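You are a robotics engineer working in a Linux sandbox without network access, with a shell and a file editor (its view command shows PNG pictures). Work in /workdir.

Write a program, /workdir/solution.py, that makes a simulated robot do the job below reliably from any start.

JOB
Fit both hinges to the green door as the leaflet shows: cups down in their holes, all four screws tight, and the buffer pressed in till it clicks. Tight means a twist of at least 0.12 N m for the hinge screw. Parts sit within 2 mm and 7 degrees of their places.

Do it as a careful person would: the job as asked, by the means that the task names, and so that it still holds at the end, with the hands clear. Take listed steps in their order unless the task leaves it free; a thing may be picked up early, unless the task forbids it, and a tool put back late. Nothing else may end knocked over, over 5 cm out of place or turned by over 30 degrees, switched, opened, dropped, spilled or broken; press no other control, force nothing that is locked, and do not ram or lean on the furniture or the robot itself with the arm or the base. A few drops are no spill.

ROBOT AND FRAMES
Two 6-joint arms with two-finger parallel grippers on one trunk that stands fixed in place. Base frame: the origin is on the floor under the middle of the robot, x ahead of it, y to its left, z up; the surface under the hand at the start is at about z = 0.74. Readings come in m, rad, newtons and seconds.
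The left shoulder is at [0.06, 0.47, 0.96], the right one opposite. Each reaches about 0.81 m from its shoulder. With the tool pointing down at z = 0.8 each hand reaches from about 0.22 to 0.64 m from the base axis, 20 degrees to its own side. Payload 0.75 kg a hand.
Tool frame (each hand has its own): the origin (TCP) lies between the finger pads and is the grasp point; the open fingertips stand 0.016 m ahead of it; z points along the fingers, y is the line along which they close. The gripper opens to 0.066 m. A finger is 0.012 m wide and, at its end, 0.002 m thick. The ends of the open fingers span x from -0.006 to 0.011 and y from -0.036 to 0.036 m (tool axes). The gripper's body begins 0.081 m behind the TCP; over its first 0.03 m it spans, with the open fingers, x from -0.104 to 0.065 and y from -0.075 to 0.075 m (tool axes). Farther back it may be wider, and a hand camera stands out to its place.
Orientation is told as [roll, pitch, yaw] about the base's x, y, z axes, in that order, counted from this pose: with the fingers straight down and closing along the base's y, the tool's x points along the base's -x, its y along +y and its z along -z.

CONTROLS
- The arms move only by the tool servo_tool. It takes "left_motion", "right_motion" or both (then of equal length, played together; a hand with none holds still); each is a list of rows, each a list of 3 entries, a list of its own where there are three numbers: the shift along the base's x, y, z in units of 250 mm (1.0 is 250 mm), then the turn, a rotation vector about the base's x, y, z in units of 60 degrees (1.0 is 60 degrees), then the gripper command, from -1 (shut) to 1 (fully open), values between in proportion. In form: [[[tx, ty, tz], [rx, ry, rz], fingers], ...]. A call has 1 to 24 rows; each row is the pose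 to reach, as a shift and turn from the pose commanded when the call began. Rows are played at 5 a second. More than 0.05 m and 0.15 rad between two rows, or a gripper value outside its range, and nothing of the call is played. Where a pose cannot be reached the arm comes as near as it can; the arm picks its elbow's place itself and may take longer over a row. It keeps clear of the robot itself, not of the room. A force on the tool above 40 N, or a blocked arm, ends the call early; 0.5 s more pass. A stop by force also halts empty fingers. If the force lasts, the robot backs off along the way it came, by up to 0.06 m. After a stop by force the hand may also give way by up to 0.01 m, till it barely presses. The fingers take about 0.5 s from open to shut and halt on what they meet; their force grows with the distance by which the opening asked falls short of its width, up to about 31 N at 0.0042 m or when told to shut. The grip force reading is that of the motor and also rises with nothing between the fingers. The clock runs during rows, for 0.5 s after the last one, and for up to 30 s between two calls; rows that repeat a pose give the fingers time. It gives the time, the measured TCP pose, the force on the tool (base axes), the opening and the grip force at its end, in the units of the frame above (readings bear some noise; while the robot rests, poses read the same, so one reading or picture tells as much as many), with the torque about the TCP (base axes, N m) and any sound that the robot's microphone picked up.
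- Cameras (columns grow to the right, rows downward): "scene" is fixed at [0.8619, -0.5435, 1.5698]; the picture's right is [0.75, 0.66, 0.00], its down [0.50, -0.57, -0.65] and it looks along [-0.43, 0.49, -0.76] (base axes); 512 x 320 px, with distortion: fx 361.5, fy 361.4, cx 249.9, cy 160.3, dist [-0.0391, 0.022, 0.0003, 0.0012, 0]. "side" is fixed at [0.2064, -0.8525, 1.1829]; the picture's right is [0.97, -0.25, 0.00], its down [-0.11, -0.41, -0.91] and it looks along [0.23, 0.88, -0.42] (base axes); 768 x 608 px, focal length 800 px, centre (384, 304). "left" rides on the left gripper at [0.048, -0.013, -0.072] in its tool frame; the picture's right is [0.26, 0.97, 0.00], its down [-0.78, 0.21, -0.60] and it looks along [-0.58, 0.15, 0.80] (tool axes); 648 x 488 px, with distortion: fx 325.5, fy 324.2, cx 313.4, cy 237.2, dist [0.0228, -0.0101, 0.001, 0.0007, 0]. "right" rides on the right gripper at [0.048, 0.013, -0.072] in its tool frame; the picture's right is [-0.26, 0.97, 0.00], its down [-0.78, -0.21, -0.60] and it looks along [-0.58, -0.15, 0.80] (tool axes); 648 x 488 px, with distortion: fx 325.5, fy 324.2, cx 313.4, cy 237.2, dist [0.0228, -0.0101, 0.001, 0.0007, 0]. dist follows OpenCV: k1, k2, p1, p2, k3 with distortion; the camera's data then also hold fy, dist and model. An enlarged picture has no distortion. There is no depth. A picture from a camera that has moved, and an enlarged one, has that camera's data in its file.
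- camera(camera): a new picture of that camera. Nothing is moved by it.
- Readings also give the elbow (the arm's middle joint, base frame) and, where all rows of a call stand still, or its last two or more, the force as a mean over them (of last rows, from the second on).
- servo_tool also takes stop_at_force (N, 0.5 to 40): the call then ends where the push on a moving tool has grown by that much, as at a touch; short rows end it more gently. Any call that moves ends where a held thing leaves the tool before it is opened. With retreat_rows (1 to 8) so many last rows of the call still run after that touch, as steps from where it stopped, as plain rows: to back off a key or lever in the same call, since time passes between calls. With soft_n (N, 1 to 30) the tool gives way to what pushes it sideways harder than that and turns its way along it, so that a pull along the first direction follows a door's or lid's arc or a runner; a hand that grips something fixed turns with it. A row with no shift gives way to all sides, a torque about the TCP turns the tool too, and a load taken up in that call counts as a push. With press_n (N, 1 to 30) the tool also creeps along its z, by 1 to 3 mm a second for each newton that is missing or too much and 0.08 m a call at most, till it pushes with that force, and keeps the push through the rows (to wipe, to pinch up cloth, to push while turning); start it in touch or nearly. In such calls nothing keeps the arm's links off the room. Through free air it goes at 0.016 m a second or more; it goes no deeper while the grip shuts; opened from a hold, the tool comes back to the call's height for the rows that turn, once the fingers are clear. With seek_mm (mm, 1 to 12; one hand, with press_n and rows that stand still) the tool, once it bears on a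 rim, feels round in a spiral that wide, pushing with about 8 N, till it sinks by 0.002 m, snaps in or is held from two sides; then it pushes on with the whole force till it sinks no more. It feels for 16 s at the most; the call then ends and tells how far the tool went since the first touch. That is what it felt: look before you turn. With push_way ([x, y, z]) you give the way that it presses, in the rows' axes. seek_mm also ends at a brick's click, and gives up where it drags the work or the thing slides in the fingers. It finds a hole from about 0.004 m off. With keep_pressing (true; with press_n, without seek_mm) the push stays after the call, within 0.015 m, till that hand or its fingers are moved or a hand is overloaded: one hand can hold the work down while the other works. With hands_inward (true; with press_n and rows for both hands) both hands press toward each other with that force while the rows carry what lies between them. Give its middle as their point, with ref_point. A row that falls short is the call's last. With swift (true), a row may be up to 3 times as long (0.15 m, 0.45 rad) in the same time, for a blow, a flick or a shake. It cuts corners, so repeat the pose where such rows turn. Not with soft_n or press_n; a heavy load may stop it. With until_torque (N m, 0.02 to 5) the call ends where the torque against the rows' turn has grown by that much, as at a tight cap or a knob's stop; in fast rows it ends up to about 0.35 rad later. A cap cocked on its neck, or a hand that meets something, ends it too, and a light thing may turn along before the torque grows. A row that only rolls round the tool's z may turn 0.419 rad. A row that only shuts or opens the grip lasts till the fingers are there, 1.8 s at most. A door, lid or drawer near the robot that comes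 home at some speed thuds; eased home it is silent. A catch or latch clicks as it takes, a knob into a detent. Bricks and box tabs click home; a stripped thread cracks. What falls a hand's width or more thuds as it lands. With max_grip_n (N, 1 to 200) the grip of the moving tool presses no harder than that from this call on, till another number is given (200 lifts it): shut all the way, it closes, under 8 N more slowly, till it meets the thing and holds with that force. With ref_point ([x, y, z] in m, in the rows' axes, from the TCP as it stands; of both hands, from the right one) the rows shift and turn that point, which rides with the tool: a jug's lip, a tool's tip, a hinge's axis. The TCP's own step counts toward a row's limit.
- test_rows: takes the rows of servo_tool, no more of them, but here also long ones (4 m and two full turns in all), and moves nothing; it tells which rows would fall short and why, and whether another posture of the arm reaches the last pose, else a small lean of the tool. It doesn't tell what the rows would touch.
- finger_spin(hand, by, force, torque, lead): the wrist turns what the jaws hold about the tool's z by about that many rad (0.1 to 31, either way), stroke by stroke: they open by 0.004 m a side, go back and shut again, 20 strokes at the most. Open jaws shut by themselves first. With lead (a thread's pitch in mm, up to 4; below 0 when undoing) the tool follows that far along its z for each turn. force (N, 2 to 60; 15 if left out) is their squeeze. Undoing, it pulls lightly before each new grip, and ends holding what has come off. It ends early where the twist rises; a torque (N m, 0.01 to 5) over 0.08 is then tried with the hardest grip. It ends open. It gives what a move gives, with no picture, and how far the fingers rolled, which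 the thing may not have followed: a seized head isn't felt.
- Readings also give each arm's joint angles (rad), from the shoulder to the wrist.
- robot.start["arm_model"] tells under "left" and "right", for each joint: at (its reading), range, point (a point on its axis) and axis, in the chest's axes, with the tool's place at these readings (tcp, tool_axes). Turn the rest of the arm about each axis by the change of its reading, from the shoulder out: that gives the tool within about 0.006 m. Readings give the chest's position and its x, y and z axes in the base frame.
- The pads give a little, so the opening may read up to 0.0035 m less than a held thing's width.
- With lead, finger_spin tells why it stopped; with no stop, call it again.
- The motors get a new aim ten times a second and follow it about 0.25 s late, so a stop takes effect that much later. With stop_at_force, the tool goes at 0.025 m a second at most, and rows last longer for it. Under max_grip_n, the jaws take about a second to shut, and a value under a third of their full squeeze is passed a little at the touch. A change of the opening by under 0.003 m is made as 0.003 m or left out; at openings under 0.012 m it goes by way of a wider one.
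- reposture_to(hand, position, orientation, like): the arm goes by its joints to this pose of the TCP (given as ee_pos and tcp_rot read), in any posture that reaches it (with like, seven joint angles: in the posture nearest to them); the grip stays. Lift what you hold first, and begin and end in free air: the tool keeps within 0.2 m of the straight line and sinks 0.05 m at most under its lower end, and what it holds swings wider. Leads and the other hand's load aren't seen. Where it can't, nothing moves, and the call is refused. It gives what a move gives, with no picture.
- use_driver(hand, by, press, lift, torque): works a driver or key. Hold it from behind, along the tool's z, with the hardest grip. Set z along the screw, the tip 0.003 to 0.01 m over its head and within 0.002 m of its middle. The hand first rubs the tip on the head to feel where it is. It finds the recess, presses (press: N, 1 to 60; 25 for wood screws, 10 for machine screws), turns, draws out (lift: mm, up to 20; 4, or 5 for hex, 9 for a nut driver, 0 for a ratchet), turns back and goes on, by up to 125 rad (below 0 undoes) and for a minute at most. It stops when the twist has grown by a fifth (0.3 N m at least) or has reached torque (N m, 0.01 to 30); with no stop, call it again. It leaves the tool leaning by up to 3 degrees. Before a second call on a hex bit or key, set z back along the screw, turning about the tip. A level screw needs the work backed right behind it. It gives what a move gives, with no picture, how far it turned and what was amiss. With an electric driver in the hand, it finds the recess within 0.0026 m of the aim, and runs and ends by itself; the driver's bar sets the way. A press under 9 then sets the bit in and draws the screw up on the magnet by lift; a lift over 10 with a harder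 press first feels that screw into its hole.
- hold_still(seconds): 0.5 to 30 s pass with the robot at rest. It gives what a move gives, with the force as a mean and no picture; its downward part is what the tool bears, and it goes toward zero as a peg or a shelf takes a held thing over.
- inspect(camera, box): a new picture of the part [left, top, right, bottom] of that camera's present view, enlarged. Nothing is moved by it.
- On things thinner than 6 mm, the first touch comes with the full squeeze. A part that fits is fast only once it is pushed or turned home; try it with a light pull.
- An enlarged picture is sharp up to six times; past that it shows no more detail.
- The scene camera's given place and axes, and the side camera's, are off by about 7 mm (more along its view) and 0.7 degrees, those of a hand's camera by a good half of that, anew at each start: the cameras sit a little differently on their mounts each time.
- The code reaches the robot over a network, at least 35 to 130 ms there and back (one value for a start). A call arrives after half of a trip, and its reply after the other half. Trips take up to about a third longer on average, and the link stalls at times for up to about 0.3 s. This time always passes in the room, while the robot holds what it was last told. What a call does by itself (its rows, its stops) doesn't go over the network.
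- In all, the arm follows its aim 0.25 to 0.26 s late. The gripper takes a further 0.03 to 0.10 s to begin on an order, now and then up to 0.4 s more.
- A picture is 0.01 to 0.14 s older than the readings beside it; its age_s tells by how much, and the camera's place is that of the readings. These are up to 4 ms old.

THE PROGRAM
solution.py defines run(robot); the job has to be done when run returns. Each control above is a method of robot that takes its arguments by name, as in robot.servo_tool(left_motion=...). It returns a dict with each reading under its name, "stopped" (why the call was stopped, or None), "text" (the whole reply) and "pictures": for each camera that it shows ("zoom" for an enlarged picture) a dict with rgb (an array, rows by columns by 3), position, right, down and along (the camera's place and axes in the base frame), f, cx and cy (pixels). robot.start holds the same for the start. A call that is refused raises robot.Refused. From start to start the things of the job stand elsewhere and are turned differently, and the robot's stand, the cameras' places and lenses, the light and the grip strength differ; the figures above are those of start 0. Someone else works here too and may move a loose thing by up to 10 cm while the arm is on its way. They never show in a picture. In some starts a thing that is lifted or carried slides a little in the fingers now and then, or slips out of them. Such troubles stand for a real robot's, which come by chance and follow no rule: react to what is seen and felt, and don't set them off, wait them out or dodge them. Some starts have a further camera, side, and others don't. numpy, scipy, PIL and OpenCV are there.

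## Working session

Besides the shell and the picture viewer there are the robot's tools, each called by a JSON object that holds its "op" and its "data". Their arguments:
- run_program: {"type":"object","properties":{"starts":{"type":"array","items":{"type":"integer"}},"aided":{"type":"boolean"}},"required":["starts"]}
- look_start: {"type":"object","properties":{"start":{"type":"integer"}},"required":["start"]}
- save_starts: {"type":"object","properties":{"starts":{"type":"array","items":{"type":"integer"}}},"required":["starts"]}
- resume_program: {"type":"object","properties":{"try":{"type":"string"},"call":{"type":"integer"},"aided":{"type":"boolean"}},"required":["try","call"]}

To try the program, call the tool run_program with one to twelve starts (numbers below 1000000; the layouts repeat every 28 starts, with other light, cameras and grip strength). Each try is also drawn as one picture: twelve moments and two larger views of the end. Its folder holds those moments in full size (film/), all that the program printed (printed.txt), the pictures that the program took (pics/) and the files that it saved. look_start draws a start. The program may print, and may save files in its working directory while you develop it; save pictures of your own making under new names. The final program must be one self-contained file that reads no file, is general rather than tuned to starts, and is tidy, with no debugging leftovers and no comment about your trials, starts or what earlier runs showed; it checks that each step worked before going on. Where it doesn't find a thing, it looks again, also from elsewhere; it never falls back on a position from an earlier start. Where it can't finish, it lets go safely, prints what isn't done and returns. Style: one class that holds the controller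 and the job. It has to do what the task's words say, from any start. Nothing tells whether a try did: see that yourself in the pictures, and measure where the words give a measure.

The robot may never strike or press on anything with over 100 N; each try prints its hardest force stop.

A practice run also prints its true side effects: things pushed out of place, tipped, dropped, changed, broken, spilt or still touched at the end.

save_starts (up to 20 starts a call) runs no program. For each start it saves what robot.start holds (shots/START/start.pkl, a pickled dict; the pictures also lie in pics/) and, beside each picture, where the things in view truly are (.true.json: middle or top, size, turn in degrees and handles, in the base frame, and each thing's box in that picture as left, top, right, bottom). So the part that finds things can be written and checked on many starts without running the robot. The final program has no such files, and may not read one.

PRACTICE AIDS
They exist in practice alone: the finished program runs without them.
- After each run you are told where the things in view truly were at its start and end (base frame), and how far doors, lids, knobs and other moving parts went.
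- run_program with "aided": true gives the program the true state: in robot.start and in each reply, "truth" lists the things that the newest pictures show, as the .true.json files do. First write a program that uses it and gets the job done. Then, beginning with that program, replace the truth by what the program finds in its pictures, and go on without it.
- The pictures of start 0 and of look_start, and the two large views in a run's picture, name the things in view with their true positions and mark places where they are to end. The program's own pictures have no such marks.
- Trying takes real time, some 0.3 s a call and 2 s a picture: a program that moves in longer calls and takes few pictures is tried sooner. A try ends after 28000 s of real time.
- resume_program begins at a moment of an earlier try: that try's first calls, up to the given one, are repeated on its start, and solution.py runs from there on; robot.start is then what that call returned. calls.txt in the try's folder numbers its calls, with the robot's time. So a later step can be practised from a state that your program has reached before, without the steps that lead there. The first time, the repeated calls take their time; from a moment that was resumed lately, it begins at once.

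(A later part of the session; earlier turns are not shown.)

```bash
cd /workdir && cat src/g_job.py
```

```text
    # ---- the door

    def plan_touch(self, place, way=0 * UP):
        """The best way for shut fingertips to come down on a place and go on from there."""
        options = touches()
        tools = np.array([[shift(place + step) @ option.tool for step in (0 * UP, 0.035 * UP, way)] for option in options])
        boxes = self.obstacles(self.door, *(thing for thing in self.things if thing.kind is BUFFER and thing.seat is not None))
        joints, cost = map(np.array, zip(*(self.postures(arm, tools, hand_balls(0), boxes) for arm in self.arms)))
        cost += [option.cost for option in options]
        a, k = np.unravel_index(cost.argmin(), cost.shape)
        return Record(cost=cost[a, k], arm=self.arms[a], goal=tools[k, 0], point=options[k].point, above=joints[a, k, 1])

    def touch(self, place, way=0 * UP):
        """Bring shut fingertips over a place; returns the arm, its pose at the place and the tool's point."""
        plan = self.plan_touch(place, way)
        if not np.isfinite(plan.cost):
            raise RuntimeError("no fingertip reaches the place to be pressed")
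        self.travel(plan.arm, plan.above, 0)
        return plan.arm, plan.goal, plan.point

    def in_the_way(self, way):
        """The things on the table that the door would meet if it were shifted so."""
        pose, half = DOOR.boxes[0]
        return [thing for thing in self.things if not self.on_door(carry(thing.pose, thing.kind.middle)) and any(
            box_distance(carry(thing.pose, thing.kind.points[::5]), shift(way * part) @ self.door.pose @ pose, half).min() < 0.008
            for part in (0.5, 1))]

    def choose_push(self, misfit):
        """Where and by how much to push the door first, so that one or two pushes leave the least misfit."""
        pushes = [(carry(self.door.pose, at), self.door.pose[:3, :3] @ (-at * LEVEL / norm(at[:2])))
                  for at in PUSHES if not self.part_in(shift(at))]
        pushes = [(place, way) for place, way in pushes if np.isfinite(self.plan_touch(place, 0.02 * way).cost)]
        lengths = np.arange(0, 0.086, 0.005)
        plans = [(8 * max(misfit(a * first + b * second), 0) + a + b + 0.01 * (b > 0), place, a * first)
                 for place, first in pushes for _, second in pushes for a in lengths[2:] for b in lengths if b <= a]
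        if not plans:
            raise RuntimeError("no fingertip reaches a place to push the door")
        return min(sorted(plans, key=lambda plan: plan[0])[:60], key=lambda plan: plan[0] + sum(
            0.004 if thing.kind in (SCREW, BUFFER) else 0.04 for thing in self.in_the_way(plan[2])))[1:]

    def slide_door(self, misfit):
        """Push the door, in a cup's hole or at an edge, to where some misfit of its shift is gone."""
        self.prepare(self.door)
        place, way = self.choose_push(misfit)
        for thing in self.in_the_way(way):
            if thing.kind in (HINGE, SCREW, BUFFER):
                self.clear_away(thing)
        start, stroke = self.door.pose[:3, 3].copy(), way * (1 + 0.012 / norm(way))
        arm, goal, point = self.touch(place, stroke)
        self.line(arm, shift(0, 0, 0.018) @ goal)
        self.settle(arm, shift(0, 0, 0.018) @ goal, point, tries=2)
        self.door.lost = True
        if self.dab(arm, goal, point, gain=0)[2] < 0.005:
            self.plough(arm, goal, point, stroke)
            self.move_door(shift(way) @ self.door.pose)
        self.rise(arm, 0.04)
        self.find_door()
        self.drawn += self.door.pose[:3, 3] - start
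        if norm(self.door.pose[:3, 3] - start) < 0.3 * norm(way):
            raise RuntimeError("the door does not slide")

    def clear_away(self, thing):
        """Take a small part off the table and lay it on the door."""
        for _ in range(6):
            self.prepare(thing)
            self.take(thing, np.array([[grip.cost for grip in thing.kind.grips]] * 2))
            if self.holder(thing):
                return self.set_aside(self.holder(thing))
        raise RuntimeError(f"a {thing.kind.name} stays in the door's way")

    def draw_door_near(self):
        self.slide_door(lambda way: overreach(shift(way) @ self.door.pose))

    def push_door_back(self):
        self.slide_door(lambda way: norm(self.drawn + way) - 0.025)

    # ---- hinges

    def seated(self, hinge, cup):
        """Look at a hinge from above; returns whether its cup is down in the hole, and how far it is turned."""
        place = carry(self.door.pose, cup[:3, 3])
        arm = self.look_from_above(place + 0.01 * UP, (20, 10, 30, 40, 50), but=hinge)
        picture = self.picture(arm, place + 0.015 * UP, 0.13)
        fit = track(picture, HINGE, self.door.pose @ cup, [0.03, 0.03, 0.06, 0.003, 0.003, 0.003], (5, 4, 3, 2, 1, 0.6),
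                    others=[(DOOR, self.door.pose @ shift(0, 0, -0.002))])
        self.door.lost = not self.fit_door(picture, place, 1.0, [(HINGE, fit.pose), (RIM, fit.pose)])
        error = untwist(inv(self.door.pose @ cup) @ fit.pose)
        hinge.score, hinge.error = fit.score, error
        hinge.lost = fit.score < HINGE.least or norm(error[:2]) > 0.04 or norm(error[3:5]) > 0.006 or abs(error[5]) > 0.003
        if not hinge.lost:
            self.move_door(shift(*(fit.pose - self.door.pose @ cup)[:2, 3], 0) @ self.door.pose)
            hinge.pose = self.door.pose @ cup @ rz(error[2])
        return not (hinge.lost or self.door.lost), error[2]

    def fit_hinge(self, cup):
        """Put a hinge's cup down into its hole, the arm toward the door's edge."""
        hinge = self.next_part(HINGE, cup)
        arm, pose = self.bring(hinge, lambda: [self.door.pose @ cup], HINGE.lift)
        self.sight_door(arm, pose[:3, 3], CUP_RADIUS)
        if not self.feel_for_cup(arm, cup):
            self.rise(arm, HINGE.lift)
            self.set_aside(arm)
            raise RuntimeError("the cup does not find its hole")
        self.let_go(arm)
        down, turned = self.seated(hinge, cup)
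        if not down or abs(turned) > 1.6 * DEG:
            raise RuntimeError("the hinge does not sit right")
        hinge.seat = inv(self.door.pose) @ hinge.pose

    def feel_for_cup(self, arm, cup):
        """Dab the held hinge at a hole and press it down once it sinks in; returns whether it did."""
        first, aligned = arm.grip.hold, None

        def goal(aside):
            return shift(aside) @ self.door.pose @ cup @ inv(arm.grip.hold), carry(arm.grip.hold, -CUP_DEPTH * UP)

        self.line(arm, goal(HINGE.lift * UP)[0])
        for aside in search(0.0025, 0.005):
            self.check_hold(arm)
            if angle_between(first, arm.grip.hold) > 20 * DEG:
                break
            if aligned is None or angle_between(aligned, arm.grip.hold) > 4 * DEG:
                self.line(arm, goal((CUP_DEPTH + 0.01) * UP)[0])
                self.settle(arm, *goal((CUP_DEPTH + 0.005) * UP))
                aligned = arm.grip.hold
            miss = self.dab(arm, *goal(aside + CUP_DEPTH * UP), deep=0.007)
            if miss[2] < -0.004:
                self.push(arm, *goal((aside + miss) * LEVEL), 8)
                return True
        return False

    # ---- screws and buffer

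    def close_up(self, arm, hole):
        """A picture of a hole and of all the flange that lies on it."""
        cup = min((cup[:3, 3] for cup in CUPS + [BUFFER_HOLE]), key=lambda middle: norm(middle - hole[:3, 3]))
        return self.picture(arm, carry(self.door.pose, 0.3 * hole[:3, 3] + 0.7 * cup) + 0.008 * UP, 0.075)

    def tip_over(self, arm, hole):
        """Where the held thing's tip is from a hole, by one picture of both; None if the tip is not seen."""
        place, picture = carry(self.door.pose, hole[:3, 3]), self.close_up(arm, hole)
        seen = self.check_hold(arm, picture)
        if arm.held.kind is BUFFER:                       # it may hide its hole, the only mark nearby
            self.fit_door(picture, place, 0.5)
        else:
            self.door.lost = not (self.fit_door(picture, place, 0.5) or self.fit_door(picture, place, 2.0))
        return (picture.tool @ arm.grip.hold - self.door.pose @ hole)[:3, 3] if seen else None

    def eye_over(self, hole):
        """Where the hinge's eye is from the pilot hole under it; zero for a hole without one."""
        eyes = [carry(thing.pose, eye) - carry(self.door.pose, hole[:3, 3])
                for thing in self.things if thing.kind is HINGE and thing.seat is not None for eye in EYES]
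        return next((eye * LEVEL for eye in eyes if norm(eye) < 0.015), 0 * UP)

    def stand(self, kind, hole):
        """Stand a screw or the buffer upright in the mouth of its hole."""
        thing = self.next_part(kind, hole)
        arm, pose = self.bring(thing, lambda: rolled(self.door.pose @ hole), kind.lift)
        seat = inv(self.door.pose) @ pose
        self.sight_door(arm, pose[:3, 3], 0.012)
        try:
            entered = self.feel_for_mouth(arm, hole, seat)
        finally:
            if not arm.held:
                thing.seat = hole
        if not entered:
            self.rise(arm, kind.lift)
            self.set_aside(arm)
            raise RuntimeError(f"the {kind.name} does not find its hole")
        self.let_go(arm)
        thing.seat = hole
        thing.lost = not self.stands(arm, thing)

    def feel_for_mouth(self, arm, hole, seat):
        """Dab the held thing's tip at a hole; returns whether it is seen to have entered.

        Where a hinge has turned, the tip goes into its eye and draws that over the hole.
        """
        kind, aligned, heights, unseen_tips = arm.held.kind, None, [], 0

        def goal(aside):
            return shift(aside) @ self.door.pose @ seat @ inv(arm.grip.hold), arm.grip.hold[:3, 3]

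        for aside in search(0.001, 0.002):
            pivoted = 0 if aligned is None else angle_between(aligned, arm.grip.hold)
            if self.door.lost:
                raise RuntimeError("the hole is not where it was")
            if aligned is None or 5 * DEG < pivoted < 20 * DEG:
                self.line(arm, goal(0.012 * UP)[0])
                self.settle(arm, *goal(0.007 * UP))
                if kind is BUFFER:                        # the camera sees its hole too flatly to tell near from high
                    self.feel_level(arm, *goal(0.009 * self.tool(arm)[:3, 1] * LEVEL))
                    self.dab(arm, *goal(0.007 * UP))
                    self.fit_door(self.close_up(arm, hole), carry(self.door.pose, hole[:3, 3]), 2.0)
                self.tip_over(arm, hole)
                aligned = arm.grip.hold
            if pivoted > 20 * DEG or unseen_tips > 2 or not arm.grip.fine:
                break
            eye = self.eye_over(hole)
            aim = eye * max(0.6, 1 - 0.0008 / max(norm(eye), MM))
            self.dab(arm, *goal(aim + aside), deep=kind.sink)
            tip = self.tip_over(arm, hole)
            if tip is not None and arm.grip.fine and kind.mouth - tip[2] < 0.6 * norm((tip - aim)[:2]) < 0.0009:
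                self.press_on(arm, max(0.0015, tip[2] - 0.0005))
                tip = self.tip_over(arm, hole)
            for _ in range(3):
                eye = self.eye_over(hole)
                if tip is not None and tip[2] < 0.0009 and norm((tip - eye)[:2]) < 0.0015 and min(norm(eye), norm(tip[:2])) > 0.0012:
                    self.shove(arm, -tip * LEVEL)
                    tip = self.tip_over(arm, hole)
            if tip is None:
                unseen_tips += 1
            elif not self.door.lost and (tip[2] + 0.6 * norm(tip[:2]) < kind.mouth or (
                    heights and tip[2] < np.median(heights) - 0.0019 and norm(tip[:2]) < 0.0022)):
                return True
            else:
                heights.append(tip[2])
        return False

    def stands(self, arm, thing):
        """See whether a screw or the buffer is upright in its hole, and take note of its pose."""
        kind, place = thing.kind, (self.door.pose @ thing.seat)[:3, 3]
        picture = self.close_up(arm, thing.seat)
        self.fit_door(picture, place)
        mouth = self.door.pose @ thing.seat
        others = [(DOOR, self.door.pose)] + [(other.kind, other.pose) for other in self.things if other.kind is HINGE]
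        sunk = thing.pushed or kind is BUFFER
        guesses = [mouth @ shift(0, 0, depth) for depth in ((0, -0.004, -0.008, -0.011) if sunk else (0,))]
        if kind is BUFFER:                                # it hides its hole, so it is the door's best mark there
            guesses = sweep(picture, shaded(kind), guesses[2:3], 0.008) + guesses
        for guess in guesses:
            fit = track(picture, shaded(kind), guess, [0.08, 0.08, 0.001, 0.0008, 0.0008, 0.002 if sunk else 0.0007], (2.5, 1.5, 1, 0.6), guess, others)
            thing.score, thing.error = fit.score, untwist(inv(mouth) @ fit.pose)
            aside = (fit.pose - mouth)[:3, 3] * LEVEL
            if fit.score > kind.least and fit.pose[2, 2] > 0.96 and norm(aside) < (0.008 if kind is BUFFER else 0.0025):
                self.move_door(shift(aside) @ self.door.pose)
                thing.pose, thing.lost = fit.pose, False
                return True
        return False

    def look_again(self, thing):
        """Find out whether a screw or the buffer is still in its hole, and how deep."""
        self.prepare(self.door)
        place = (self.door.pose @ thing.seat)[:3, 3]
        for chance in (0, 2):
            arm = self.look_from_above(place + 0.008 * UP, (50, 40, 60), chance=chance, but=thing)
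            if self.stands(arm, thing):
                return
        thing.seat = None

    def aim_bit(self, arm, screw):
        """See the driver's bit and the screw's head in one picture."""
        picture = self.picture(arm, carry(screw.pose, RECESS), 0.06)
        driver = picture.tool @ arm.grip.hold
        fit = track(picture, BIT, driver, [0.006, 0.008, 0.005, 0.0005, 0.0003, 0.0005], (2, 1.3, 0.8, 0.5),
                    picture.tool @ shift(arm.grip.point))
        self.driver.score = fit.score
        if fit.score > 0.4:
            arm.grip.hold = inv(picture.tool) @ fit.pose
        fit = max((track(picture, SCREW, pose, [0.04, 0.04, 0.001, 0.003, 0.003, 0.0003], (2.5, 1.5, 1, 0.6),
                         shift(carry(pose, RECESS)), [(DRIVER, picture.tool @ arm.grip.hold)])
                   for pose in [screw.pose] + sweep(picture, SCREW, [screw.pose], 0.012)), key=lambda fit: fit.score)
        screw.score = fit.score
        if fit.score < 0.4:                               # the driver's bar may hide the head, but not the hinge
            return self.fit_door(picture, screw.pose[:3, 3])
        self.move_door(shift(*(fit.pose - screw.pose)[:2, 3], 0) @ self.door.pose)
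        screw.pose = fit.pose
        return True

    def drive(self, hole):
        """Run a standing screw in with the electric driver until it is tight."""
        screw = self.part_in(hole)
        arm, pose = self.bring(self.driver, lambda: rolled(shift(carry(screw.pose, RECESS) - 0.006 * UP)), DRAW)

        def goal(height):
            return shift(carry(screw.pose, RECESS) + height * UP) @ rz(heading(pose)) @ inv(arm.grip.hold), arm.grip.hold[:3, 3]

        self.line(arm, goal(0.025)[0])
        for height in (0.018, 0.009):
            self.settle(arm, *goal(height), tries=2)
            if not self.aim_bit(arm, screw) and height > 0.01:
                screw.lost = self.door.lost = True
                raise RuntimeError("the screw is not seen under the bit")
        for _ in range(4):
            miss = self.dab(arm, *goal(0), deep=0.003)
            if miss[2] < 0.0013 and norm(miss[:2]) < 0.002:
                break
        screw.pushed = True
        bottom, still = (self.door.pose @ hole)[2, 3] + TIGHT + RECESS[2], 0
        self.heard.discard("click")
        for force in np.minimum(np.arange(14, 70, 4), 30):
            still = (still + 1) * (self.bear_down(arm, *goal(0), force) < 0.0004)
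            if "click" in self.heard or force == 30 and still >= 3:
                break
        left = carry(self.tool(arm), arm.grip.hold[:3, 3])[2] - bottom
        screw.pose = self.door.pose @ hole @ shift(0, 0, TIGHT + max(left, 0))
        screw.fast = "click" in self.heard and left < 0.002
        screw.lost = not screw.fast
        self.bear_down(arm, *goal(0), 0)
        self.free_bit(arm)
        if not screw.fast:
            raise RuntimeError("the screw has not gone down")

    def free_bit(self, arm):
        """Draw the bit out of a screw's head; it is turned a little to and fro, lest the last twist hold it there."""
        here, point = self.tool(arm), arm.grip.hold[:3, 3]
        tip = carry(here, point)
        for tried, angle in enumerate((1.5, 3, 0, 4.5, -1.5, 6, -3)):
            self.push(arm, shift(tip) @ rz(angle * DEG) @ shift(-tip) @ here, point, -20 - 2 * tried)
            if carry(self.tool(arm), point)[2] > tip[2] + 0.007:
                return self.rise(arm, DRAW - 0.01)
        raise RuntimeError("the bit sticks in the screw")

    def press_buffer(self):
        """Press the standing buffer home with the shut fingertips."""
        buffer = self.part_in(BUFFER_HOLE)
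        self.prepare(buffer)
        arm, goal, point = self.touch(carry(buffer.pose, BUFFER_TOP))
        self.settle(arm, shift(0, 0, 0.006) @ goal, point)
        self.dab(arm, goal, point, deep=0.002)
        with suppress(RuntimeError):                      # the hardest push may end in a stop by force
            for force in range(12, 73, 5):
                if "snap" not in self.heard:
                    self.bear_down(arm, goal, point, force)
        buffer.left = carry(self.tool(arm), point)[2] - self.door.pose[2, 3] - HOME - BUFFER_TOP[2]
        self.bear_down(arm, goal, point, 0)
        self.rise(arm, 0.03)
        buffer.fast = "snap" in self.heard
        buffer.lost = not buffer.fast
        if not buffer.fast:
            raise RuntimeError("the buffer has not clicked in")

    # ---- the driver's block

    def stow_driver(self):
        """Put the driver back into its block."""
        arm, pose = self.bring(self.driver, lambda: rolled(self.block.pose, both_ways(0, 6, 12, 18)), DRAW)
        mouth, seat = carry(self.block.pose, [0, 0, 0.064]), inv(self.block.pose) @ pose
        picture = self.picture(arm, mouth, 0.12)
        fit = track(picture, BLOCK_ALONE, self.block.pose, [1e-4, 1e-4, 0.03, 0.004, 0.004, 0.0006], (8, 5, 3, 1.5, 0.8),
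                    shift(mouth), [(DRIVER, picture.tool @ arm.grip.hold)])
        self.block.score = fit.score
        if fit.count > 15:
            self.block.pose = fit.pose
        goal, point = self.block.pose @ seat @ inv(arm.grip.hold), arm.grip.hold[:3, 3]
        self.settle(arm, shift(0, 0, 0.071) @ goal, point, tries=2)
        for aside in search(0.003, 0.006):
            miss = self.dab(arm, shift(aside + 0.064 * UP) @ goal, point, deep=0.008)
            if miss[2] < -0.005:
                break
        else:
            self.rise(arm, 0.02)
            raise RuntimeError("the bit does not find the hole in the block")
        self.line(arm, shift(aside + 0.004 * UP) @ goal, 0.008)
        self.push(arm, shift(aside) @ goal, point, 4)
        self.let_go(arm)
        self.look_at(arm, self.driver)
        self.driver.fast = self.driver.pose[2, 2] > 0.98 and norm((self.driver.pose - self.block.pose)[:3, 3]) < 0.012

    # ---- the whole job

    def next_part(self, kind, seat):
        """The loose part of a kind that is to go to a seat: the one in hand, or else the nearest easy one."""
        place = (self.door.pose @ seat)[:3, 3]
        return min((thing for thing in self.things if thing.kind is kind and thing.seat is None),
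                   key=lambda thing: norm(thing.pose[:3, 3] - place) + 0.1 * thing.misses - 9 * bool(self.holder(thing)))

    def part_in(self, seat):
        return next((thing for thing in self.things if thing.seat is not None and norm((thing.seat - seat)[:2, 3]) < 0.005), None)

    def pending(self):
        """What is still to be done, in order: each a description, a method and its arguments."""
        if not self.surveyed:
            return [("find the parts and the tools", self.survey)]
        looks = [("find the door", self.find_door)] * self.door.lost
        looks += [(f"see whether a {thing.kind.name} is in its hole", self.look_again, thing)
                  for thing in self.things if thing.lost and thing.seat is not None]
        work = [(f"fit hinge {i + 1}", self.fit_hinge, cup) for i, cup in enumerate(CUPS) if not self.part_in(cup)]
        screws = [self.part_in(pilot) for pilot in PILOTS]
        work += [(f"set screw {i + 1}", self.stand, SCREW, PILOTS[i]) for i in (2, 3, 0, 1) if not screws[i]]
        work += [(f"tighten screw {i + 1}", self.drive, PILOTS[i]) for i in range(4) if not (screws[i] and screws[i].fast)]
        if work and overreach(self.door.pose) > (0.025 if self.part_in(CUPS[0]) else 0.011):
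            work.insert(0, ("draw the door within reach", self.draw_door_near))
        if not self.driver.fast:
            work.append(("put the driver back", self.stow_driver))
        buffer = self.part_in(BUFFER_HOLE)
        if not buffer:
            work.append(("set the buffer", self.stand, BUFFER, BUFFER_HOLE))
        if not (buffer and buffer.fast):
            work.append(("press the buffer in", self.press_buffer))
        if norm(self.drawn) > 0.04:
            work.append(("shift the door back", self.push_door_back))
        return looks + work

    def attempt(self, method, *arguments):
        """Try a step and return whether it worked; if not, say why and get the hands clear."""
        try:
            method(*arguments)
            return True
        except RuntimeError as trouble:
            self.report(trouble)
            for arm in self.arms:
                if not arm.parked:
                    with suppress(RuntimeError):
                        self.rise(arm, DRAW if arm.held is self.driver else 0.03)
            return False

    def report(self, trouble):
        print(trouble)

    def run(self):
        failures = Counter()
        for _ in range(STEPS):
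            steps = self.pending()
            if not steps or failures[steps[0][0]] == TRIES:
                break
            failures[steps[0][0]] += not self.attempt(*steps[0][1:])
        if self.surveyed and not self.driver.fast:
            self.attempt(self.stow_driver)
        for arm in self.arms:
            if arm.held:
                self.attempt(self.set_aside, arm)
            self.attempt(self.park, arm)
        for description, *_ in self.pending():
            print("not done:", description)


def run(robot):
    Fitter(robot).run()
```

```bash
cd /workdir && cat src/b_shapes.py
```

```text
# ------------------------------------------------------------------------------------ shapes

def lathe(*profile, at=(0, 0), sides=24):
    """Corners of a body turned about z from (radius, height) pairs."""
    return MM * np.array([[at[0] + r * np.cos(a), at[1] + r * np.sin(a), z]
                          for r, z in profile for a in circle(sides)])


def cuboid(xs, ys, zs, rounding=0.0):
    corners = np.array([[x, y, z] for x in xs for y in ys for z in zs], float)
    bulge = np.vstack([np.eye(3), (1 - np.eye(3)) * 0.707]) - 1
    points = corners[:, None] + np.sign(corners - corners.mean(0))[:, None] * rounding * bulge
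    return MM * np.unique(points.reshape(-1, 3), axis=0)


def pinches(frames, leans, width, opening, depth, flips=(1, -1), cost=0.0, fine=True, slant=0.0):
    """Grips across each frame's y, the fingers leaning from its -z toward its x.

    With flip 1 the camera rides on the side of the frame's z, with -1 on the other.  Only fine
    grips serve to put a thing in its final place; the camera has to see that place past the thing.
    """
    point = np.array([PAD, 0, depth * MM])
    return [Record(tool=frame @ ry(-lean * DEG) @ DOWN @ rz(np.pi * (flip * (lean or 1) > 0)) @ shift(-point),
                   point=point, span=width * MM, opening=opening * MM, cost=cost + slant * (lean - leans[0]) ** 2,
                   fine=fine and (flip > 0 or abs(lean) < 50 or norm(frame[:3, 3]) < 0.02))
            for frame in frames for lean in leans for flip in flips]


def any_way(middle, rest, width, opening, depth):
    """Rough grips from all sides on a small thing that lies on its side; slanted ones cost more."""
    return [grip for angle in circle(16) for grip in
            pinches([shift(0, 0, middle * MM) @ inv(rest) @ rz(angle)], (0, 20, 40, 55), width, opening, depth,
                    cost=0.8 + 1.2 * np.sin(2 * angle) ** 2 + 0.5 * np.sin(angle) ** 2, fine=False)]


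def touches():
    """Tool poses that rest the lowest edge of the shut fingertips on the origin."""
    result = []
    for lean in both_ways(8, 16, 24, 32, 40) + [0, 48]:
        point = np.array([PAD + 0.005 * np.sign(lean), 0, 0.016])
        result += [Record(tool=rz(azimuth) @ DOWN @ ry(-lean * DEG) @ shift(-point), point=point, cost=abs(lean) / 60)
                   for azimuth in circle(16)]
    return result


def shape(name, look, parts, marks=(), spacing=1.5 * MM, middle=None, flat=False, **more):
    """A rigid thing made of convex parts, with outlines (marks) drawn on its faces.

    Its edges are kept as points with their direction and the normals of the two faces there.
    """
    rows, planes = [], []

    def add(a, b, first, second, outward, sharp):
        count = max(1, round(norm(b - a) / spacing))
        along = (b - a) / norm(b - a)
        outward = outward - along * (outward @ along)
        rows.extend(np.r_[a + (b - a) * (i + 0.5) / count, along, first, second, outward / norm(outward), sharp]
                    for i in range(count))

    for part in parts:
        hull = ConvexHull(part)
        planes.append(np.unique(hull.equations.round(6), axis=0))
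        for i, (corners, neighbours) in enumerate(zip(hull.simplices, hull.neighbors)):
            for k, j in enumerate(neighbours):
                first, second = hull.equations[[i, j], :3]
                a, b = part[np.delete(corners, k)]
                if j > i and first @ second < 0.9999:
                    add(a, b, first, second, a - part.mean(0), look != "brass" and first @ second < 0.5)
    for outline, normal in marks:
        for a, b in zip(outline, np.roll(outline, -1, 0)):
            add(a, b, normal, normal, outline.mean(0) - a, True)
    rows, corners = np.array(rows), np.vstack(parts)
    far = ((rows[:, :3] - rows[:, :3].mean(0)) ** 2).sum(1)
    hull = [rows[0, :3]]
    for _ in range(40):
        hull.append(rows[norm(rows[:, None, :3] - hull, axis=2).min(1).argmax(), :3])
    return Record(name=name, look=look, flat=flat, spacing=spacing, parts=parts, marks=list(marks), planes=planes, corners=corners, hull=np.array(hull),
                  points=rows[:, :3], along=rows[:, 3:6], first=rows[:, 6:9], second=rows[:, 9:12],
                  outward=rows[:, 12:15], sharp=rows[:, 15] > 0, weights=0.5 + 0.5 * far / far.mean(),
                  middle=np.array(middle) * MM if middle else (corners.min(0) + corners.max(0)) / 2,
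                  size=norm(np.ptp(corners, axis=0)),
                  boxes=[(shift((p.min(0) + p.max(0)) / 2), np.ptp(p, axis=0) / 2) for p in parts], **more)


def resting(kind, attitude, x, y, level):
    """Pose of a thing turned as given, its middle over x, y and its lowest point on a level."""
    middle = carry(attitude, kind.middle)
    return shift(x - middle[0], y - middle[1], level - carry(attitude, kind.corners)[:, 2].min()) @ attitude


def attitudes(*angles):
    """Attitudes from a tilt and a roll about the thing's own z, in degrees."""
    return [ry(lean * DEG) @ rz(roll * DEG) for lean, roll in angles]


def both_ways(*leans):
    return [sense * lean for lean in leans for sense in (1, -1)]


BOARD = 0.018                                             # thickness of the door and the flat blocks
CUPS = [shift(0.107, y, 0) for y in (-0.1148, 0.1148)]    # in the door's frame: x to its hinge edge
EYES = [np.array([-0.0095, y, 0]) for y in (-0.024, 0.024)]   # screw holes in the hinge's frame
CUP_DEPTH, CUP_RADIUS = 0.0115, 0.0177
PILOTS = [cup @ shift(eye) for cup in CUPS for eye in EYES]
BUFFER_HOLE = shift(-0.105, 0, 0)
PUSHES = [cup[:3, 3] - 0.008 * UP for cup in CUPS] + [      # where a fingertip can push the door through its middle
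    np.array([x, y, -0.011]) for x, y in ((-0.146, 0), (0, -0.2145), (0, 0.2145))]
RECESS = np.array([0, 0, 0.015])                          # where the bit's tip bears in a screw
TIGHT, HOME = -0.0115, -0.0095                            # depth of the tips of a tight screw and the pressed buffer
BUFFER_TOP = np.array([0, 0, 0.02])

DOOR = shape(
    "door", "green", [cuboid((-130, 130), (-198.5, 198.5), (-18, 0))],
    [(lathe((17.7, 0), sides=48) + cup[:3, 3], UP) for cup in CUPS]
    + [(lathe((2.6, 0), sides=12) + carry(cup, eye), UP) for cup in CUPS for eye in EYES]
    + [(lathe((4, 0), sides=16) + BUFFER_HOLE[:3, 3], UP)], spacing=2.5 * MM, flat=True, wells=[cup[:3, 3] for cup in CUPS])

HINGE = shape(
    "hinge", "any",
    [cuboid((11, 25.7), (-8.5, 8.5), (16.1, 74), 2.2),
     carry(shift(0.006, 0, 0) @ ry(20 * DEG), cuboid((-3.5, 3.5), (-6.8, 6.8), (0, 24))),
     lathe((15.6, -11.5), (17.1, -10), (17.1, 0), sides=32), lathe((20.2, 0), (20.2, 1.5), sides=32),
     cuboid((-18.1, -0.8), (17, 32.8), (0, 1.5)), cuboid((-18.1, -0.8), (-32.8, -17), (0, 1.5)),
     cuboid((-18.1, -13.8), (-17, 17), (0, 1.5))],
    [(lathe((3.5, 1.5), sides=16) + eye, UP) for eye in EYES] + [(lathe((14.3, 1.5), sides=32), UP)]
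    + [(carry(shift(0.011, 0, z) @ ry(90 * DEG), lathe((3.4, 0), sides=16)), np.array([-1.0, 0, 0])) for z in (0.0378, 0.058)],
    rests=attitudes((0, 0), (90, 0), (90, 47), (90, -47), (114, 180)), places={0: 1.5, 1: 0},
    leanings=attitudes(*((13, roll) for roll in range(0, 360, 60)), (60, 0), (75, 0), (70, 47), (70, -47), (109, 90), (109, -90)),
    spins=both_ways(0, 12), round=False, mass=0.08, lift=0.035, back=0.05, wobble=0.07, reach=1.3, least=0.38,
    grips=pinches([shift(0.0184, 0, 0.058)], range(-85, 86, 10), 17, 44, 7)
    + pinches([shift(0.0184, 0, 0.058)], [*range(-145, -34, 10), *range(35, 106, 10)], 17, 44, 12, cost=0.3)
    + pinches([shift(0.0184, 0, 0.062) @ rz(90 * DEG)], range(-85, 86, 10), 17, 44, 7, cost=0.4)
    + pinches([shift(0.0184, 0, 0.058) @ rz(roll * DEG) for roll in (43, -43)], range(35, 116, 10), 19, 44, 11, fine=False)
    + pinches([shift(0, 0, -0.005) @ rx(90 * DEG) @ ry(90 * DEG)], range(80, 281, 20), 13, 32, 23, cost=1.2, fine=False)
    + pinches([shift(0, 0, -0.007) @ rz(roll * DEG) for roll in (0, 43, -43)], both_ways(115, 135, 155), 34, 52, 10, cost=1.5, fine=False)
    + pinches([shift(0.0184, 0, 0.036) @ rz(roll * DEG) for roll in (0, 43, -43)], (55, 75, 90), 19, 36, 11, cost=0.7, fine=False))

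SCREW = shape(
    "screw", "brass", [lathe((5.5, 13), (5.5, 15.8), (4.3, 17)), lathe((2.2, 0), (2.9, 0.9), (2.9, 13))],
    spacing=0.7 * MM, rests=[ry(76.7 * DEG), ry(np.pi)], places={0: 0}, spins=range(0, 360, 15), round=True, mass=0,
    leanings=[np.eye(4)], mouth=0.0011, sink=0.001, wobble=0.2, reach=0.6, least=0.45, lift=0.025, back=0.035,
    grips=pinches([shift(0, 0, 0.0145)], range(32, 53, 5), 10, 24, 13, (-1,), slant=0.006)
    + pinches([shift(0, 0, 0.0145) @ rx(skew * DEG) for skew in both_ways(14)], range(32, 53, 5), 10, 24, 13, (-1,), 0.8, slant=0.006)
    + any_way(9, ry(76.7 * DEG), 12.5, 27, 13.5) + pinches([shift(0, 0, 0.005)], (125, 140), 4.5, 24, 13, fine=False))

BUFFER = shape(
    "buffer", "white", [lathe((8, 9.5), (8, 16.5), (5.8, 20)), lathe((3, 0), (4, 2), (4, 9.5))],
    spacing=0.9 * MM, rests=[ry(90 * DEG), ry(np.pi)], places={0: 0}, spins=range(0, 360, 15), round=True, mass=0,
    leanings=[np.eye(4)], mouth=-0.0008, sink=0.003, wobble=0.2, reach=0.6, least=0.45, lift=0.025, back=0.035,
    grips=pinches([shift(0, 0, 0.014)], range(35, 71, 5), 14, 28, 12, (-1,), slant=0.002)
    + any_way(11, ry(90 * DEG), 15, 30, 12) + pinches([shift(0, 0, 0.014)], (125, 140), 14, 28, 12, fine=False))

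DRIVER = shape(
    "driver", "any",
    [cuboid((-21, 21), (-21, 21), (112.3, 220.4), 5.5), lathe((7.5, 86), (15, 100), (15, 112.3)),
     cuboid((-31.3, 21), (-3.7, 3.7), (98, 106)), lathe((0.8, 0), (3.1, 6), (3.1, 86), sides=12)],
    [(MM * np.array([[-13.5, y, 125.4], [13.5, y, 125.4], [13.5, y, 190.5], [-13.5, y, 190.5]]),
      np.array([0, y / 21, 0])) for y in (-21, 21)],
    spacing=2 * MM, middle=(0, 0, 150), rests=[ry(90 * DEG), rx(90 * DEG), rx(-90 * DEG)], places={0: 0}, spins=both_ways(0, 12, 24), round=False, mass=0.37,
    leanings=[], wobble=0.09, reach=2, least=0.42, lift=0.03, back=0.05,
    grips=[grip for spin, cost in ((0, 0), (90, 0.5)) for flip in (1, -1) for lean in (55, 65, 75, 85, 95, 110, 125) for grip in
           pinches([shift(0, 0, 0.15) @ rz(spin * DEG)], both_ways(lean), 42, 66, 6, (flip,), cost + max(85 - lean, 0) / 25)])

HANDLE = lathe(*((17, z) for z in range(114, 220, 20)), sides=8)          # points within the driver's handle
BIT = shape("bit", "any", DRIVER.parts, spacing=0.8 * MM, flat=True)      # for close views of the driver's front
FLANGE = shape("flange", "any", HINGE.parts, HINGE.marks, 0.8 * MM, flat=True)
EDGE = shape("edge", "green", DOOR.parts, spacing=MM, flat=True)
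RIM = Record(planes=[ConvexHull(carry(shift(-0.005, 0, 0), lathe((36, -2), (36, 4)))).equations])
BLOCK_ALONE = shape("block", "any", [cuboid((-35, 35), (-137, 53), (-6, 64))], [(lathe((5, 64)), UP)], spacing=2 * MM)
TOOL_BLOCK = shape("tool block", "tan", BLOCK_ALONE.parts + [lathe((16, 64), (16, 190), at=(0, -84), sides=8)], spacing=1)
HINGE_BLOCK = shape("hinge block", "tan", [cuboid((-100, 100), (-55, 55), (0, 18))], spacing=4 * MM, flat=True, wells=[(-0.05, 0, 0), (0.05, 0, 0)])
SCREW_BLOCK = shape("screw block", "tan", [cuboid((-70, 70), (-45, 45), (0, 18))], spacing=4 * MM, flat=True, wells=[])
LEAFLET = shape("leaflet", "white", [carry(ry(-61 * DEG), cuboid((0, 305), (-204, 204), (-4, 0))),
                                     cuboid((0, 170), (-204, 204), (0, 3))], spacing=6 * MM)
LEAFLET.boxes[0] = ry(-61 * DEG) @ shift(0.152, 0, -0.03), np.array([0.155, 0.205, 0.032])
TRIES, STEPS = 7, 90                                      # failures allowed in each step of the job; steps in all
DRAW = 0.09                                               # lift that frees the driver from its block and the hinges
REGRIP = 2.5                                              # cost of laying a thing down and taking it again
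SURVEY = ((0.5, 0.0, -45, 15, 0), (0.62, 0.15, -30, 20, 1.5), (0.68, 0.38, -10, 20, -1.5), (0.45, 0.5, 20, 5, 0),
          (0.42, 0.22, -45, 5, 2.3))                      # for the left arm: x, y, azimuth, tilt, wrist roll
CLOSER = ((0.08, 0.1, 50, 0), (0.05, 0, 45, 2.4), (-0.06, 0.08, 30, -2.4))     # on the door: x, y, tilt, wrist roll
SPOTS = [(x, y) for x in (-0.09, -0.04, 0.02) for y in (-0.16, -0.11, -0.06, 0, 0.05, 0.11, 0.16)
         if norm([x + 0.105, y]) > 0.04 and (x < -0.05 or y > -0.08)]     # on the door, clear of holes and label


def search(*radii):
    """Sideways offsets at which to feel for a hole: its middle a few times, then rings round it."""
    return [0 * UP] * 4 + [carry(rz(angle), [far, 0, 0]) for i, far in enumerate(radii) for angle in circle(6 + 4 * i)]


def overreach(door):
    """By how much a cup, or the wrist of a hand that puts a hinge into it, lies beyond the nearer arm's easy reach."""
    return max(norm(abs(carry(door @ cup, point)[:2]) - SHOULDER[:2]) - reach
               for cup in CUPS for point, reach in ((0 * UP, 0.685), ([-0.18, 0, 0], 0.551)))


def unseen(height):
    """Stands in for all that has not been seen yet, up to a height over the table."""
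    return new(shape("unseen", "any", [cuboid((350, 1300), (-900, 900), (0, height / MM))], spacing=1), shift(0, 0, TABLE))


def new(kind, pose):
    """A thing; seat is its place in the door's frame once it is fitted."""
    return Record(kind=kind, pose=pose, seat=None, pushed=False, fast=False, lost=False, misses=0, tried=[], score=0)


def shaded(kind):
    """A kind as it is to be seen from the side, where the buffer is no brighter than its background."""
    return Record(**{**vars(kind), "look": "any"}) if kind is BUFFER else kind


def canonical(kind, pose):
    """A round thing's pose, rolled so that its x points down as far as it can."""
    return pose @ rz(np.arctan2(-pose[2, 1], -pose[2, 0])) if kind.round else pose


def at_rest(kind, pose):
    """The pose turned exactly to the usual way of resting that it is close to, or None."""
    pose = canonical(kind, pose)
    middle = carry(pose, kind.middle)
    for rest in kind.rests:
        tilt = np.cross(pose[:3, :3] @ rest[2, :3], UP)
        if norm(tilt) < kind.wobble and pose[2, :3] @ rest[2, :3] > 0:
            return shift(middle) @ turn(tilt) @ shift(-middle) @ pose
    return None


def rolled(pose, degrees=range(0, 360, 15)):
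    return np.array([pose @ rz(angle * DEG) for angle in degrees])


def stances(thing):
    """Poses in which a thing may be gripped: one that stands turns into the closing fingers."""
    pose = canonical(thing.kind, thing.pose)
    spins = np.array(thing.kind.spins if abs(pose[2, 2]) > 0.95 else [0])
    return rolled(pose, spins), (not thing.kind.round) * abs(spins) / 15


def runs(kind, tools, lift):
    """For each tool pose at a thing: that pose, the pose drawn back, and the pose lifted."""
    return np.stack([shift(0, 0, 0.004) @ tools, shift(0, 0, 0.004) @ tools @ shift(0, 0, -kind.back),
                     shift(0, 0, lift) @ tools], -3)
```

```bash
cd /workdir && cat src/f_handle.py; cat tmp/q8.py
```

```text
    # ---- choosing grips

    def grip_costs(self, thing, poses, lift, boxes, least=0.003, part=slice(None)):
        """Postures and costs, by arm, pose and grip, for taking or leaving a thing at some poses."""
        kind = thing.kind
        tools = runs(kind, poses[:, None] @ np.array([grip.tool for grip in kind.grips]), lift)
        joints, cost = np.zeros((2, *tools.shape[:3], 6)), np.zeros((2, *tools.shape[:2]))
        for opening in {grip.opening for grip in kind.grips}:
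            group = np.array([grip.opening == opening for grip in kind.grips])
            for a, arm in enumerate(self.arms):
                joints[a][:, group], cost[a][:, group] = self.postures(
                    arm, tools[:, group], hand_balls(opening)[part], boxes, (least, 0.014))
        return joints, cost

    def free_places(self, thing):
        """Poses in which a thing can be laid on the door, and the risk of each."""
        kind = thing.kind
        places, risk = map(np.array, zip(*((self.door.pose @ resting(kind, rz(angle) @ kind.rests[k], x, y, 0), risk)
                                           for x, y in SPOTS for angle in circle(16) for k, risk in kind.places.items())))
        hulls = spread(places, kind.hull)
        free = np.all([box_distance(hulls, *box).min(1) > 0.03 for box in self.obstacles(thing, self.door)], 0)
        return places[free], risk[free]

    def prospects(self, thing, targets, lift):
        """Places on the door to lay a thing down, and the cost still to come from each place and each grip."""
        kind, boxes = thing.kind, self.obstacles(thing)
        own = np.array([grip.cost for grip in kind.grips])
        direct = self.grip_costs(thing, np.array(targets), lift, boxes)[1].min(1)
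        direct[:, [not grip.fine for grip in kind.grips]] = np.inf
        places, risk = self.free_places(thing)
        tall = [(pose, half) for pose, half in boxes if pose[2, 3] > TABLE + BOARD + 0.02]
        cost = self.grip_costs(thing, places, kind.lift, tall, part=slice(-11, None, 2))[1]
        balls = hand_balls(kind.grips[0].opening)
        for k, grip in enumerate(kind.grips):
            heights = (places @ grip.tool)[:, 2] @ np.c_[balls[:, :3], np.ones(len(balls))].T - balls[:, 3]
            cost[:, :, k] += shortfall(heights.min(1) + 0.004 - TABLE - BOARD, 0.014, 0.003)
        from_grip = direct
        for _ in range(3):
            from_place = (cost + own + from_grip[:, None]).min((0, 2)) + risk + REGRIP
            from_grip = np.minimum(direct, (cost + from_place[:, None]).min(1))
        return places, from_place, from_grip + own

    def choose_grip(self, thing, from_grip):
        """The arm, the grip, the tool's pose and the drawn-back posture with which to take a thing.

        Grips like those that have been tried cost more.  Where there is no other way, the fingers may graze something.
        """
        poses, extra = stances(thing)
        tools = poses[:, None] @ np.array([grip.tool for grip in thing.kind.grips])
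        extra = extra[:, None] + sum(1.5 * np.exp(-((tools - tool)[..., :3, :] ** 2 @ [2.5, 2.5, 2.5, 400]).sum(2)) for tool in thing.tried)
        for least in (0.003, 0.0, -0.003)[:1 + thing.misses]:
            joints, cost = self.grip_costs(thing, poses, self.lift(thing), self.obstacles(thing), least)
            cost = cost + from_grip[:, None] + extra
            a, p, g = np.unravel_index(cost.argmin(), cost.shape)
            if np.isfinite(cost[a, p, g]):
                return self.arms[a], thing.kind.grips[g], tools[p, g], joints[a, p, g, 1]
        thing.lost, thing.misses = True, thing.misses + 1
        raise RuntimeError(f"no grip brings the {thing.kind.name} to its place")

    def choose_pose(self, arm, poses, lift, extra=0.0):
        """Cost, pose and lifted posture of the best of some poses for the held thing."""
        tools = runs(arm.held.kind, np.array(poses) @ inv(arm.grip.hold), lift)
        joints, cost = self.postures(arm, tools, hand_balls(arm.grip.opening), self.obstacles())
        best = np.argmin(cost + extra)
        return (cost + extra)[best], poses[best], joints[best, 2]

    def lift(self, thing):
        """How far a thing has to rise to come free."""
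        return DRAW if thing.kind is DRIVER and thing.pose[2, 2] > 0.9 else thing.kind.lift

    # ---- taking and leaving things

    def holder(self, thing):
        return next((arm for arm in self.arms if arm.held is thing), None)

    def take(self, thing, from_grip):
        """Grip a thing and lift it; nothing is taken if the last look shows it elsewhere."""
        kind = thing.kind
        arm, grip, planned, joints = self.choose_grip(thing, from_grip)
        self.travel(arm, joints, grip.opening)
        if not self.look_at(arm, thing):
            thing.misses += 1
            return
        goal = min(stances(thing)[0] @ grip.tool, key=lambda tool: norm(offset(tool, planned)[3:]))
        if norm(offset(goal, planned, grip.point) * np.repeat([1, 0.05], 3)) > 0.012:
            return
        way = goal[:3, 2] if kind.size > 0.05 else -UP
        short = shift(-way * (0.012 if kind.size < 0.05 else 0.02)) @ goal
        self.line(arm, short)
        thing.tried.append(goal)
        if self.settle(arm, short, grip.point, way, 2) and self.arrive(arm, goal, grip.point, way, 0.002 * (kind.size < 0.05)):
            self.fingers(arm, 0)
            for _ in range(3 * (kind is DRIVER)):         # a handle caught by its corners turns square in a few tries
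                if self.width(arm) > grip.span + 0.0006:
                    self.fingers(arm, self.width(arm) + 0.008)
                    self.fingers(arm, 0)
        if arm.opening or abs(self.width(arm) - grip.span) > 0.35 * grip.span + 0.0015:
            thing.misses += 1
            self.fingers(arm, grip.opening)
            self.line(arm, shift(0, 0, 0.01) @ goal @ shift(0, 0, -kind.back))
            return
        slip = untwist(shift(-grip.point) @ inv(self.tool(arm)) @ goal @ shift(grip.point)) * [0, 1, 0, 1, 0, 1]
        arm.grip = Record(**vars(grip), width=self.width(arm), first_score=0,
                          hold=shift(grip.point) @ twist(slip) @ shift(-grip.point) @ inv(grip.tool))
        arm.held, thing.seat, thing.fast, thing.pushed = thing, None, False, False
        self.rise(arm, self.lift(thing))
        self.check_hold(arm)

    def check_hold(self, arm, picture=None):
        """See how the held thing sits in the fingers; returns whether that could be seen.

        In a picture of its own, a thing that fits much worse than at first is sought where it may have slid.
        """
        kind, grip, search_wide = shaded(arm.held.kind), arm.grip, picture is None
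        picture = picture or self.picture(arm, carry(self.tool(arm) @ grip.hold, kind.middle), 1.3 * kind.size + 0.015)
        if kind.round:
            picture = Record(**{**vars(picture), "blinds": [], "cache": {}})
        pose, about = picture.tool @ grip.hold, picture.tool @ shift(grip.point)
        doubt = [0.1, 0.1, 0.1, 0.002, 0.0007, 0.001] if kind.round else [0.02, 0.05, 0.02, 0.002, 0.0005, 0.002]
        windows = np.array([4, 3, 2, 1.3, 0.8, 0.6]) * kind.reach
        fit = track(picture, kind, pose, doubt, windows, about)
        if fit.score < max(0.7 * grip.first_score, 0.5):
            guesses = [about @ shift(carry(ry(angle), [0.003 * kind.reach, 0, 0])) @ inv(about) @ pose for angle in circle(6)]
            guesses += [about @ ry(pivot * DEG) @ inv(about) @ pose for pivot in both_ways(12, 24, 36) if kind.round]
            fit = max([fit] + [track(picture, kind, guess, doubt, windows, about) for guess in guesses], key=lambda fit: fit.score)
        if search_wide and fit.score < 0.7 * grip.first_score:
            down = about[:3, 1] * about[2, 1] - UP
            guesses = [shift(down * far) @ about @ ry(pivot * DEG) @ inv(about) @ pose
                       for far in np.linspace(-0.1, 0.45, 15) * kind.size for pivot in both_ways(0, 15, 30)[1:]]
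            slid = max((track(picture, kind, guess, doubt, windows, about) for guess in guesses
                        if min(box_distance(about[:3, 3], guess @ at, half) for at, half in kind.boxes) < 0.005),
                       key=lambda fit: fit.score, default=fit)
            if slid.score > max(0.8 * grip.first_score, fit.score + 0.15):
                fit = slid
        arm.held.score = fit.score
        grip.first_score = grip.first_score or max(fit.score, 0.35)
        if fit.score > max(0.55 * grip.first_score, 0.3):
            grip.hold = inv(picture.tool) @ fit.pose
            slid = carry(grip.hold @ grip.tool, grip.point) - grip.point
            if kind is SCREW and slid @ [0.88, 0, 0.47] < -0.0023:     # its head is near the pads' edge
                grip.fine = False
            return True
        return False

    def let_go(self, arm):
        """Ease the arm, open the fingers and draw the hand back."""
        thing = arm.held
        self.push(arm, self.tool(arm), arm.grip.point, 0, rows=1)
        tool = self.tool(arm)
        thing.pose, arm.held = tool @ arm.grip.hold, None
        self.fingers(arm, arm.grip.opening)
        self.line(arm, shift(0, 0, 0.004) @ tool @ shift(0, 0, -thing.kind.back))

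    def look_at(self, arm, thing):
        """See where a thing is that should be before the open hand; returns whether it was there."""
        middle = carry(thing.pose, thing.kind.middle)
        picture = self.picture(arm, middle, 1.3 * thing.kind.size + 0.02)
        if self.refine(picture, thing):
            return True
        thing.seat = None
        self.rise(arm, 0.03)
        self.find_again(thing)
        return False

    def set_down(self, arm, places, extra=0.0):
        """Lay the held thing down at the best of some places, let it go and see how it has come to rest."""
        thing = arm.held
        for _ in range(3):
            for drop in (0, 0.006, 0.014):
                cost, pose, joints = self.choose_pose(arm, shift(0, 0, drop) @ places, thing.kind.lift, extra)
                if np.isfinite(cost):
                    break
            else:
                raise RuntimeError(f"there is no room to lay the {thing.kind.name} down")
            if self.carry_to(arm, joints):
                break
        goal, point = pose @ inv(arm.grip.hold), carry(arm.grip.hold, thing.kind.middle)
        self.line(arm, shift(0, 0, 0.008) @ goal)
        self.settle(arm, shift(0, 0, 0.008) @ goal, point, tries=1)
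        self.dab(arm, goal, point, deep=0.003)
        self.let_go(arm)
        self.look_at(arm, thing)

    def set_aside(self, arm):
        """Lay the held thing down on the door wherever that is easy."""
        self.set_down(arm, *self.free_places(arm.held))

    def carry_to(self, arm, joints):
        """Carry the held thing to a posture; returns whether it still sits in the fingers much as it did."""
        before = arm.grip.hold
        self.travel(arm, joints)
        self.check_hold(arm)
        change = offset(before, arm.grip.hold)
        return norm(change[:3]) < 0.006 and norm(change[3:]) < 8 * DEG

    def bring(self, thing, targets, lift):
        """Carry a thing to just over one of some poses, laying it down and taking it anew as needed."""
        for _ in range(12):
            arm = self.holder(thing)
            if not arm:
                self.prepare(thing)
                self.take(thing, self.prospects(thing, targets(), lift)[2])
                continue
            cost, pose, joints = self.choose_pose(arm, targets(), lift, 0 if arm.grip.fine else np.inf)
            if cost > REGRIP:
                places, from_place, _ = self.prospects(thing, targets(), lift)
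                detour = self.choose_pose(arm, places, thing.kind.lift, from_place)[0]
                if detour <= cost:
                    self.set_down(arm, places, from_place if np.isfinite(detour) else 0)
                    continue
            if self.carry_to(arm, joints):
                thing.tried = []
                return arm, pose
        raise RuntimeError(f"the {thing.kind.name} does not come into a grip that serves")

    def prepare(self, thing):
        """Empty the hands, and find a thing that has gone astray."""
        for arm in self.arms:
            if arm.held:
                self.set_aside(arm)
        if thing.lost:
            self.find_again(thing)

    def sight_door(self, arm, place, radius):
        """With a thing in hand, look at a place on the door, stepping aside if the hand hides it."""
        here = self.tool(arm)
        steps = np.array([[0, 0, 0]] + [carry(rz(angle), [far, 0, up]) for far in (0.03, 0.06, 0.09, 0.12)
                                        for up in (0, 0.02) for angle in circle(12)])
        tools = np.array([[shift(step) @ here, here] for step in steps])
        joints, cost = self.postures(arm, tools, self.balls(arm), self.obstacles())
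        screens = finger_solids(np.eye(4), arm.grip.width) + solids(arm.held.kind, arm.grip.hold)
        camera, ring = arm.mount @ CAMERA[arm.name], place + lathe((radius / MM, 0), sides=8)
        for i, tool in enumerate(tools[:, 0]):
            points = carry(inv(tool), ring)
            x, y, z = carry(inv(camera), points).T
            cost[i] += 10 * norm(steps[i]) + 4 * np.mean(hidden(points, camera[:3, 3], screens) | (abs(x) > 0.85 * z) | (abs(y) > 0.65 * z))
        if cost.argmin():
            self.travel(arm, joints[cost.argmin(), 0])
        picture = self.picture(arm, place, 0.05 + 3 * radius)
        if not (self.fit_door(picture, place) or self.fit_door(picture, place, 2.5)):
            self.door.lost = True
            raise RuntimeError("the door is not where it was")

import sys,re,glob,pickle,numpy as np
sys.path.insert(0,'dev'); import sol
# per action at the hole: truth change of door and hinges, truth of screw
def tr(d,i):
    T=pickle.load(open(d+'/p%03d.pkl'%i,'rb')).truth
    door=[t for t in T if t['name']=='wall unit door']; H=sorted([t for t in T if t['name']=='concealed hinge' and abs(t['centre'][2]-.789)<.003],key=lambda t:t['centre'][1])
    return door,H
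for d in sys.argv[1:]:
    L=[re.sub(r'\s+',' ',l).strip() for l in open(d+'/log.txt')]; on=False; last=None; acts=[]
    for l in L:
        if 'grip ' in l and 'FAIL' not in l: on='grip screw' in l and 'fine' in l; last=None; acts=[]; z=re.search(r'z \[(.*?)\]',l).group(1).split()[0]; side=l.split()[3][0]
        if not on: continue
        if ' hold ' in l: m=re.findall(r'\[(.*?)\]',l); h=np.array([float(m[0].split()[1]),*map(float,m[1].split()[::2])]); pi=int(l.split()[-1])
        if ' dab ' in l and 'deep 0.001' in l: acts.append('dab')
        if ' bear ' in l or 'press_on' in l: acts.append('on')
        if 'shove' in l: acts.append('shove')
        if ' tip ' in l:
            door,H=tr(d,pi); t=eval(l[l.index('(['):]) if '([' in l else None
            if last is not None and acts and door and last[1]:
                dd=np.array(door[0]['centre'][:2])-last[1][0]['centre'][:2]
                dh=[(round((a['centre'][0]-b['centre'][0])*1e3),round((a['centre'][1]-b['centre'][1])*1e3),round(a['yaw']-b['yaw'])) for a in H for b in last[2] if abs(a['centre'][1]-b['centre'][1])<.03]
                s=-(h-last[0])[1:]@[.88,.47]
                if abs(dd).max()>.0015 or s>.7 or abs(h[0]-last[0][0])>5 or any(max(abs(a),abs(b))>1 or abs(c)>2 for a,b,c in dh) or t and t[0][2]<.7675:
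                    print(d[5:8],d[14:],l.split()[0],side,z,acts[-1],'s%.1f p%.0f'%(s,h[0]-last[0][0]),'from',last[3],'to',l.split('tip')[1].split('(')[0].strip(),t and (t[0][2],t[1]),'D',(dd*1e3).round(),dh)
            last=h,door,H,l.split('tip')[1].split('(')[0].strip(); acts=[]
```

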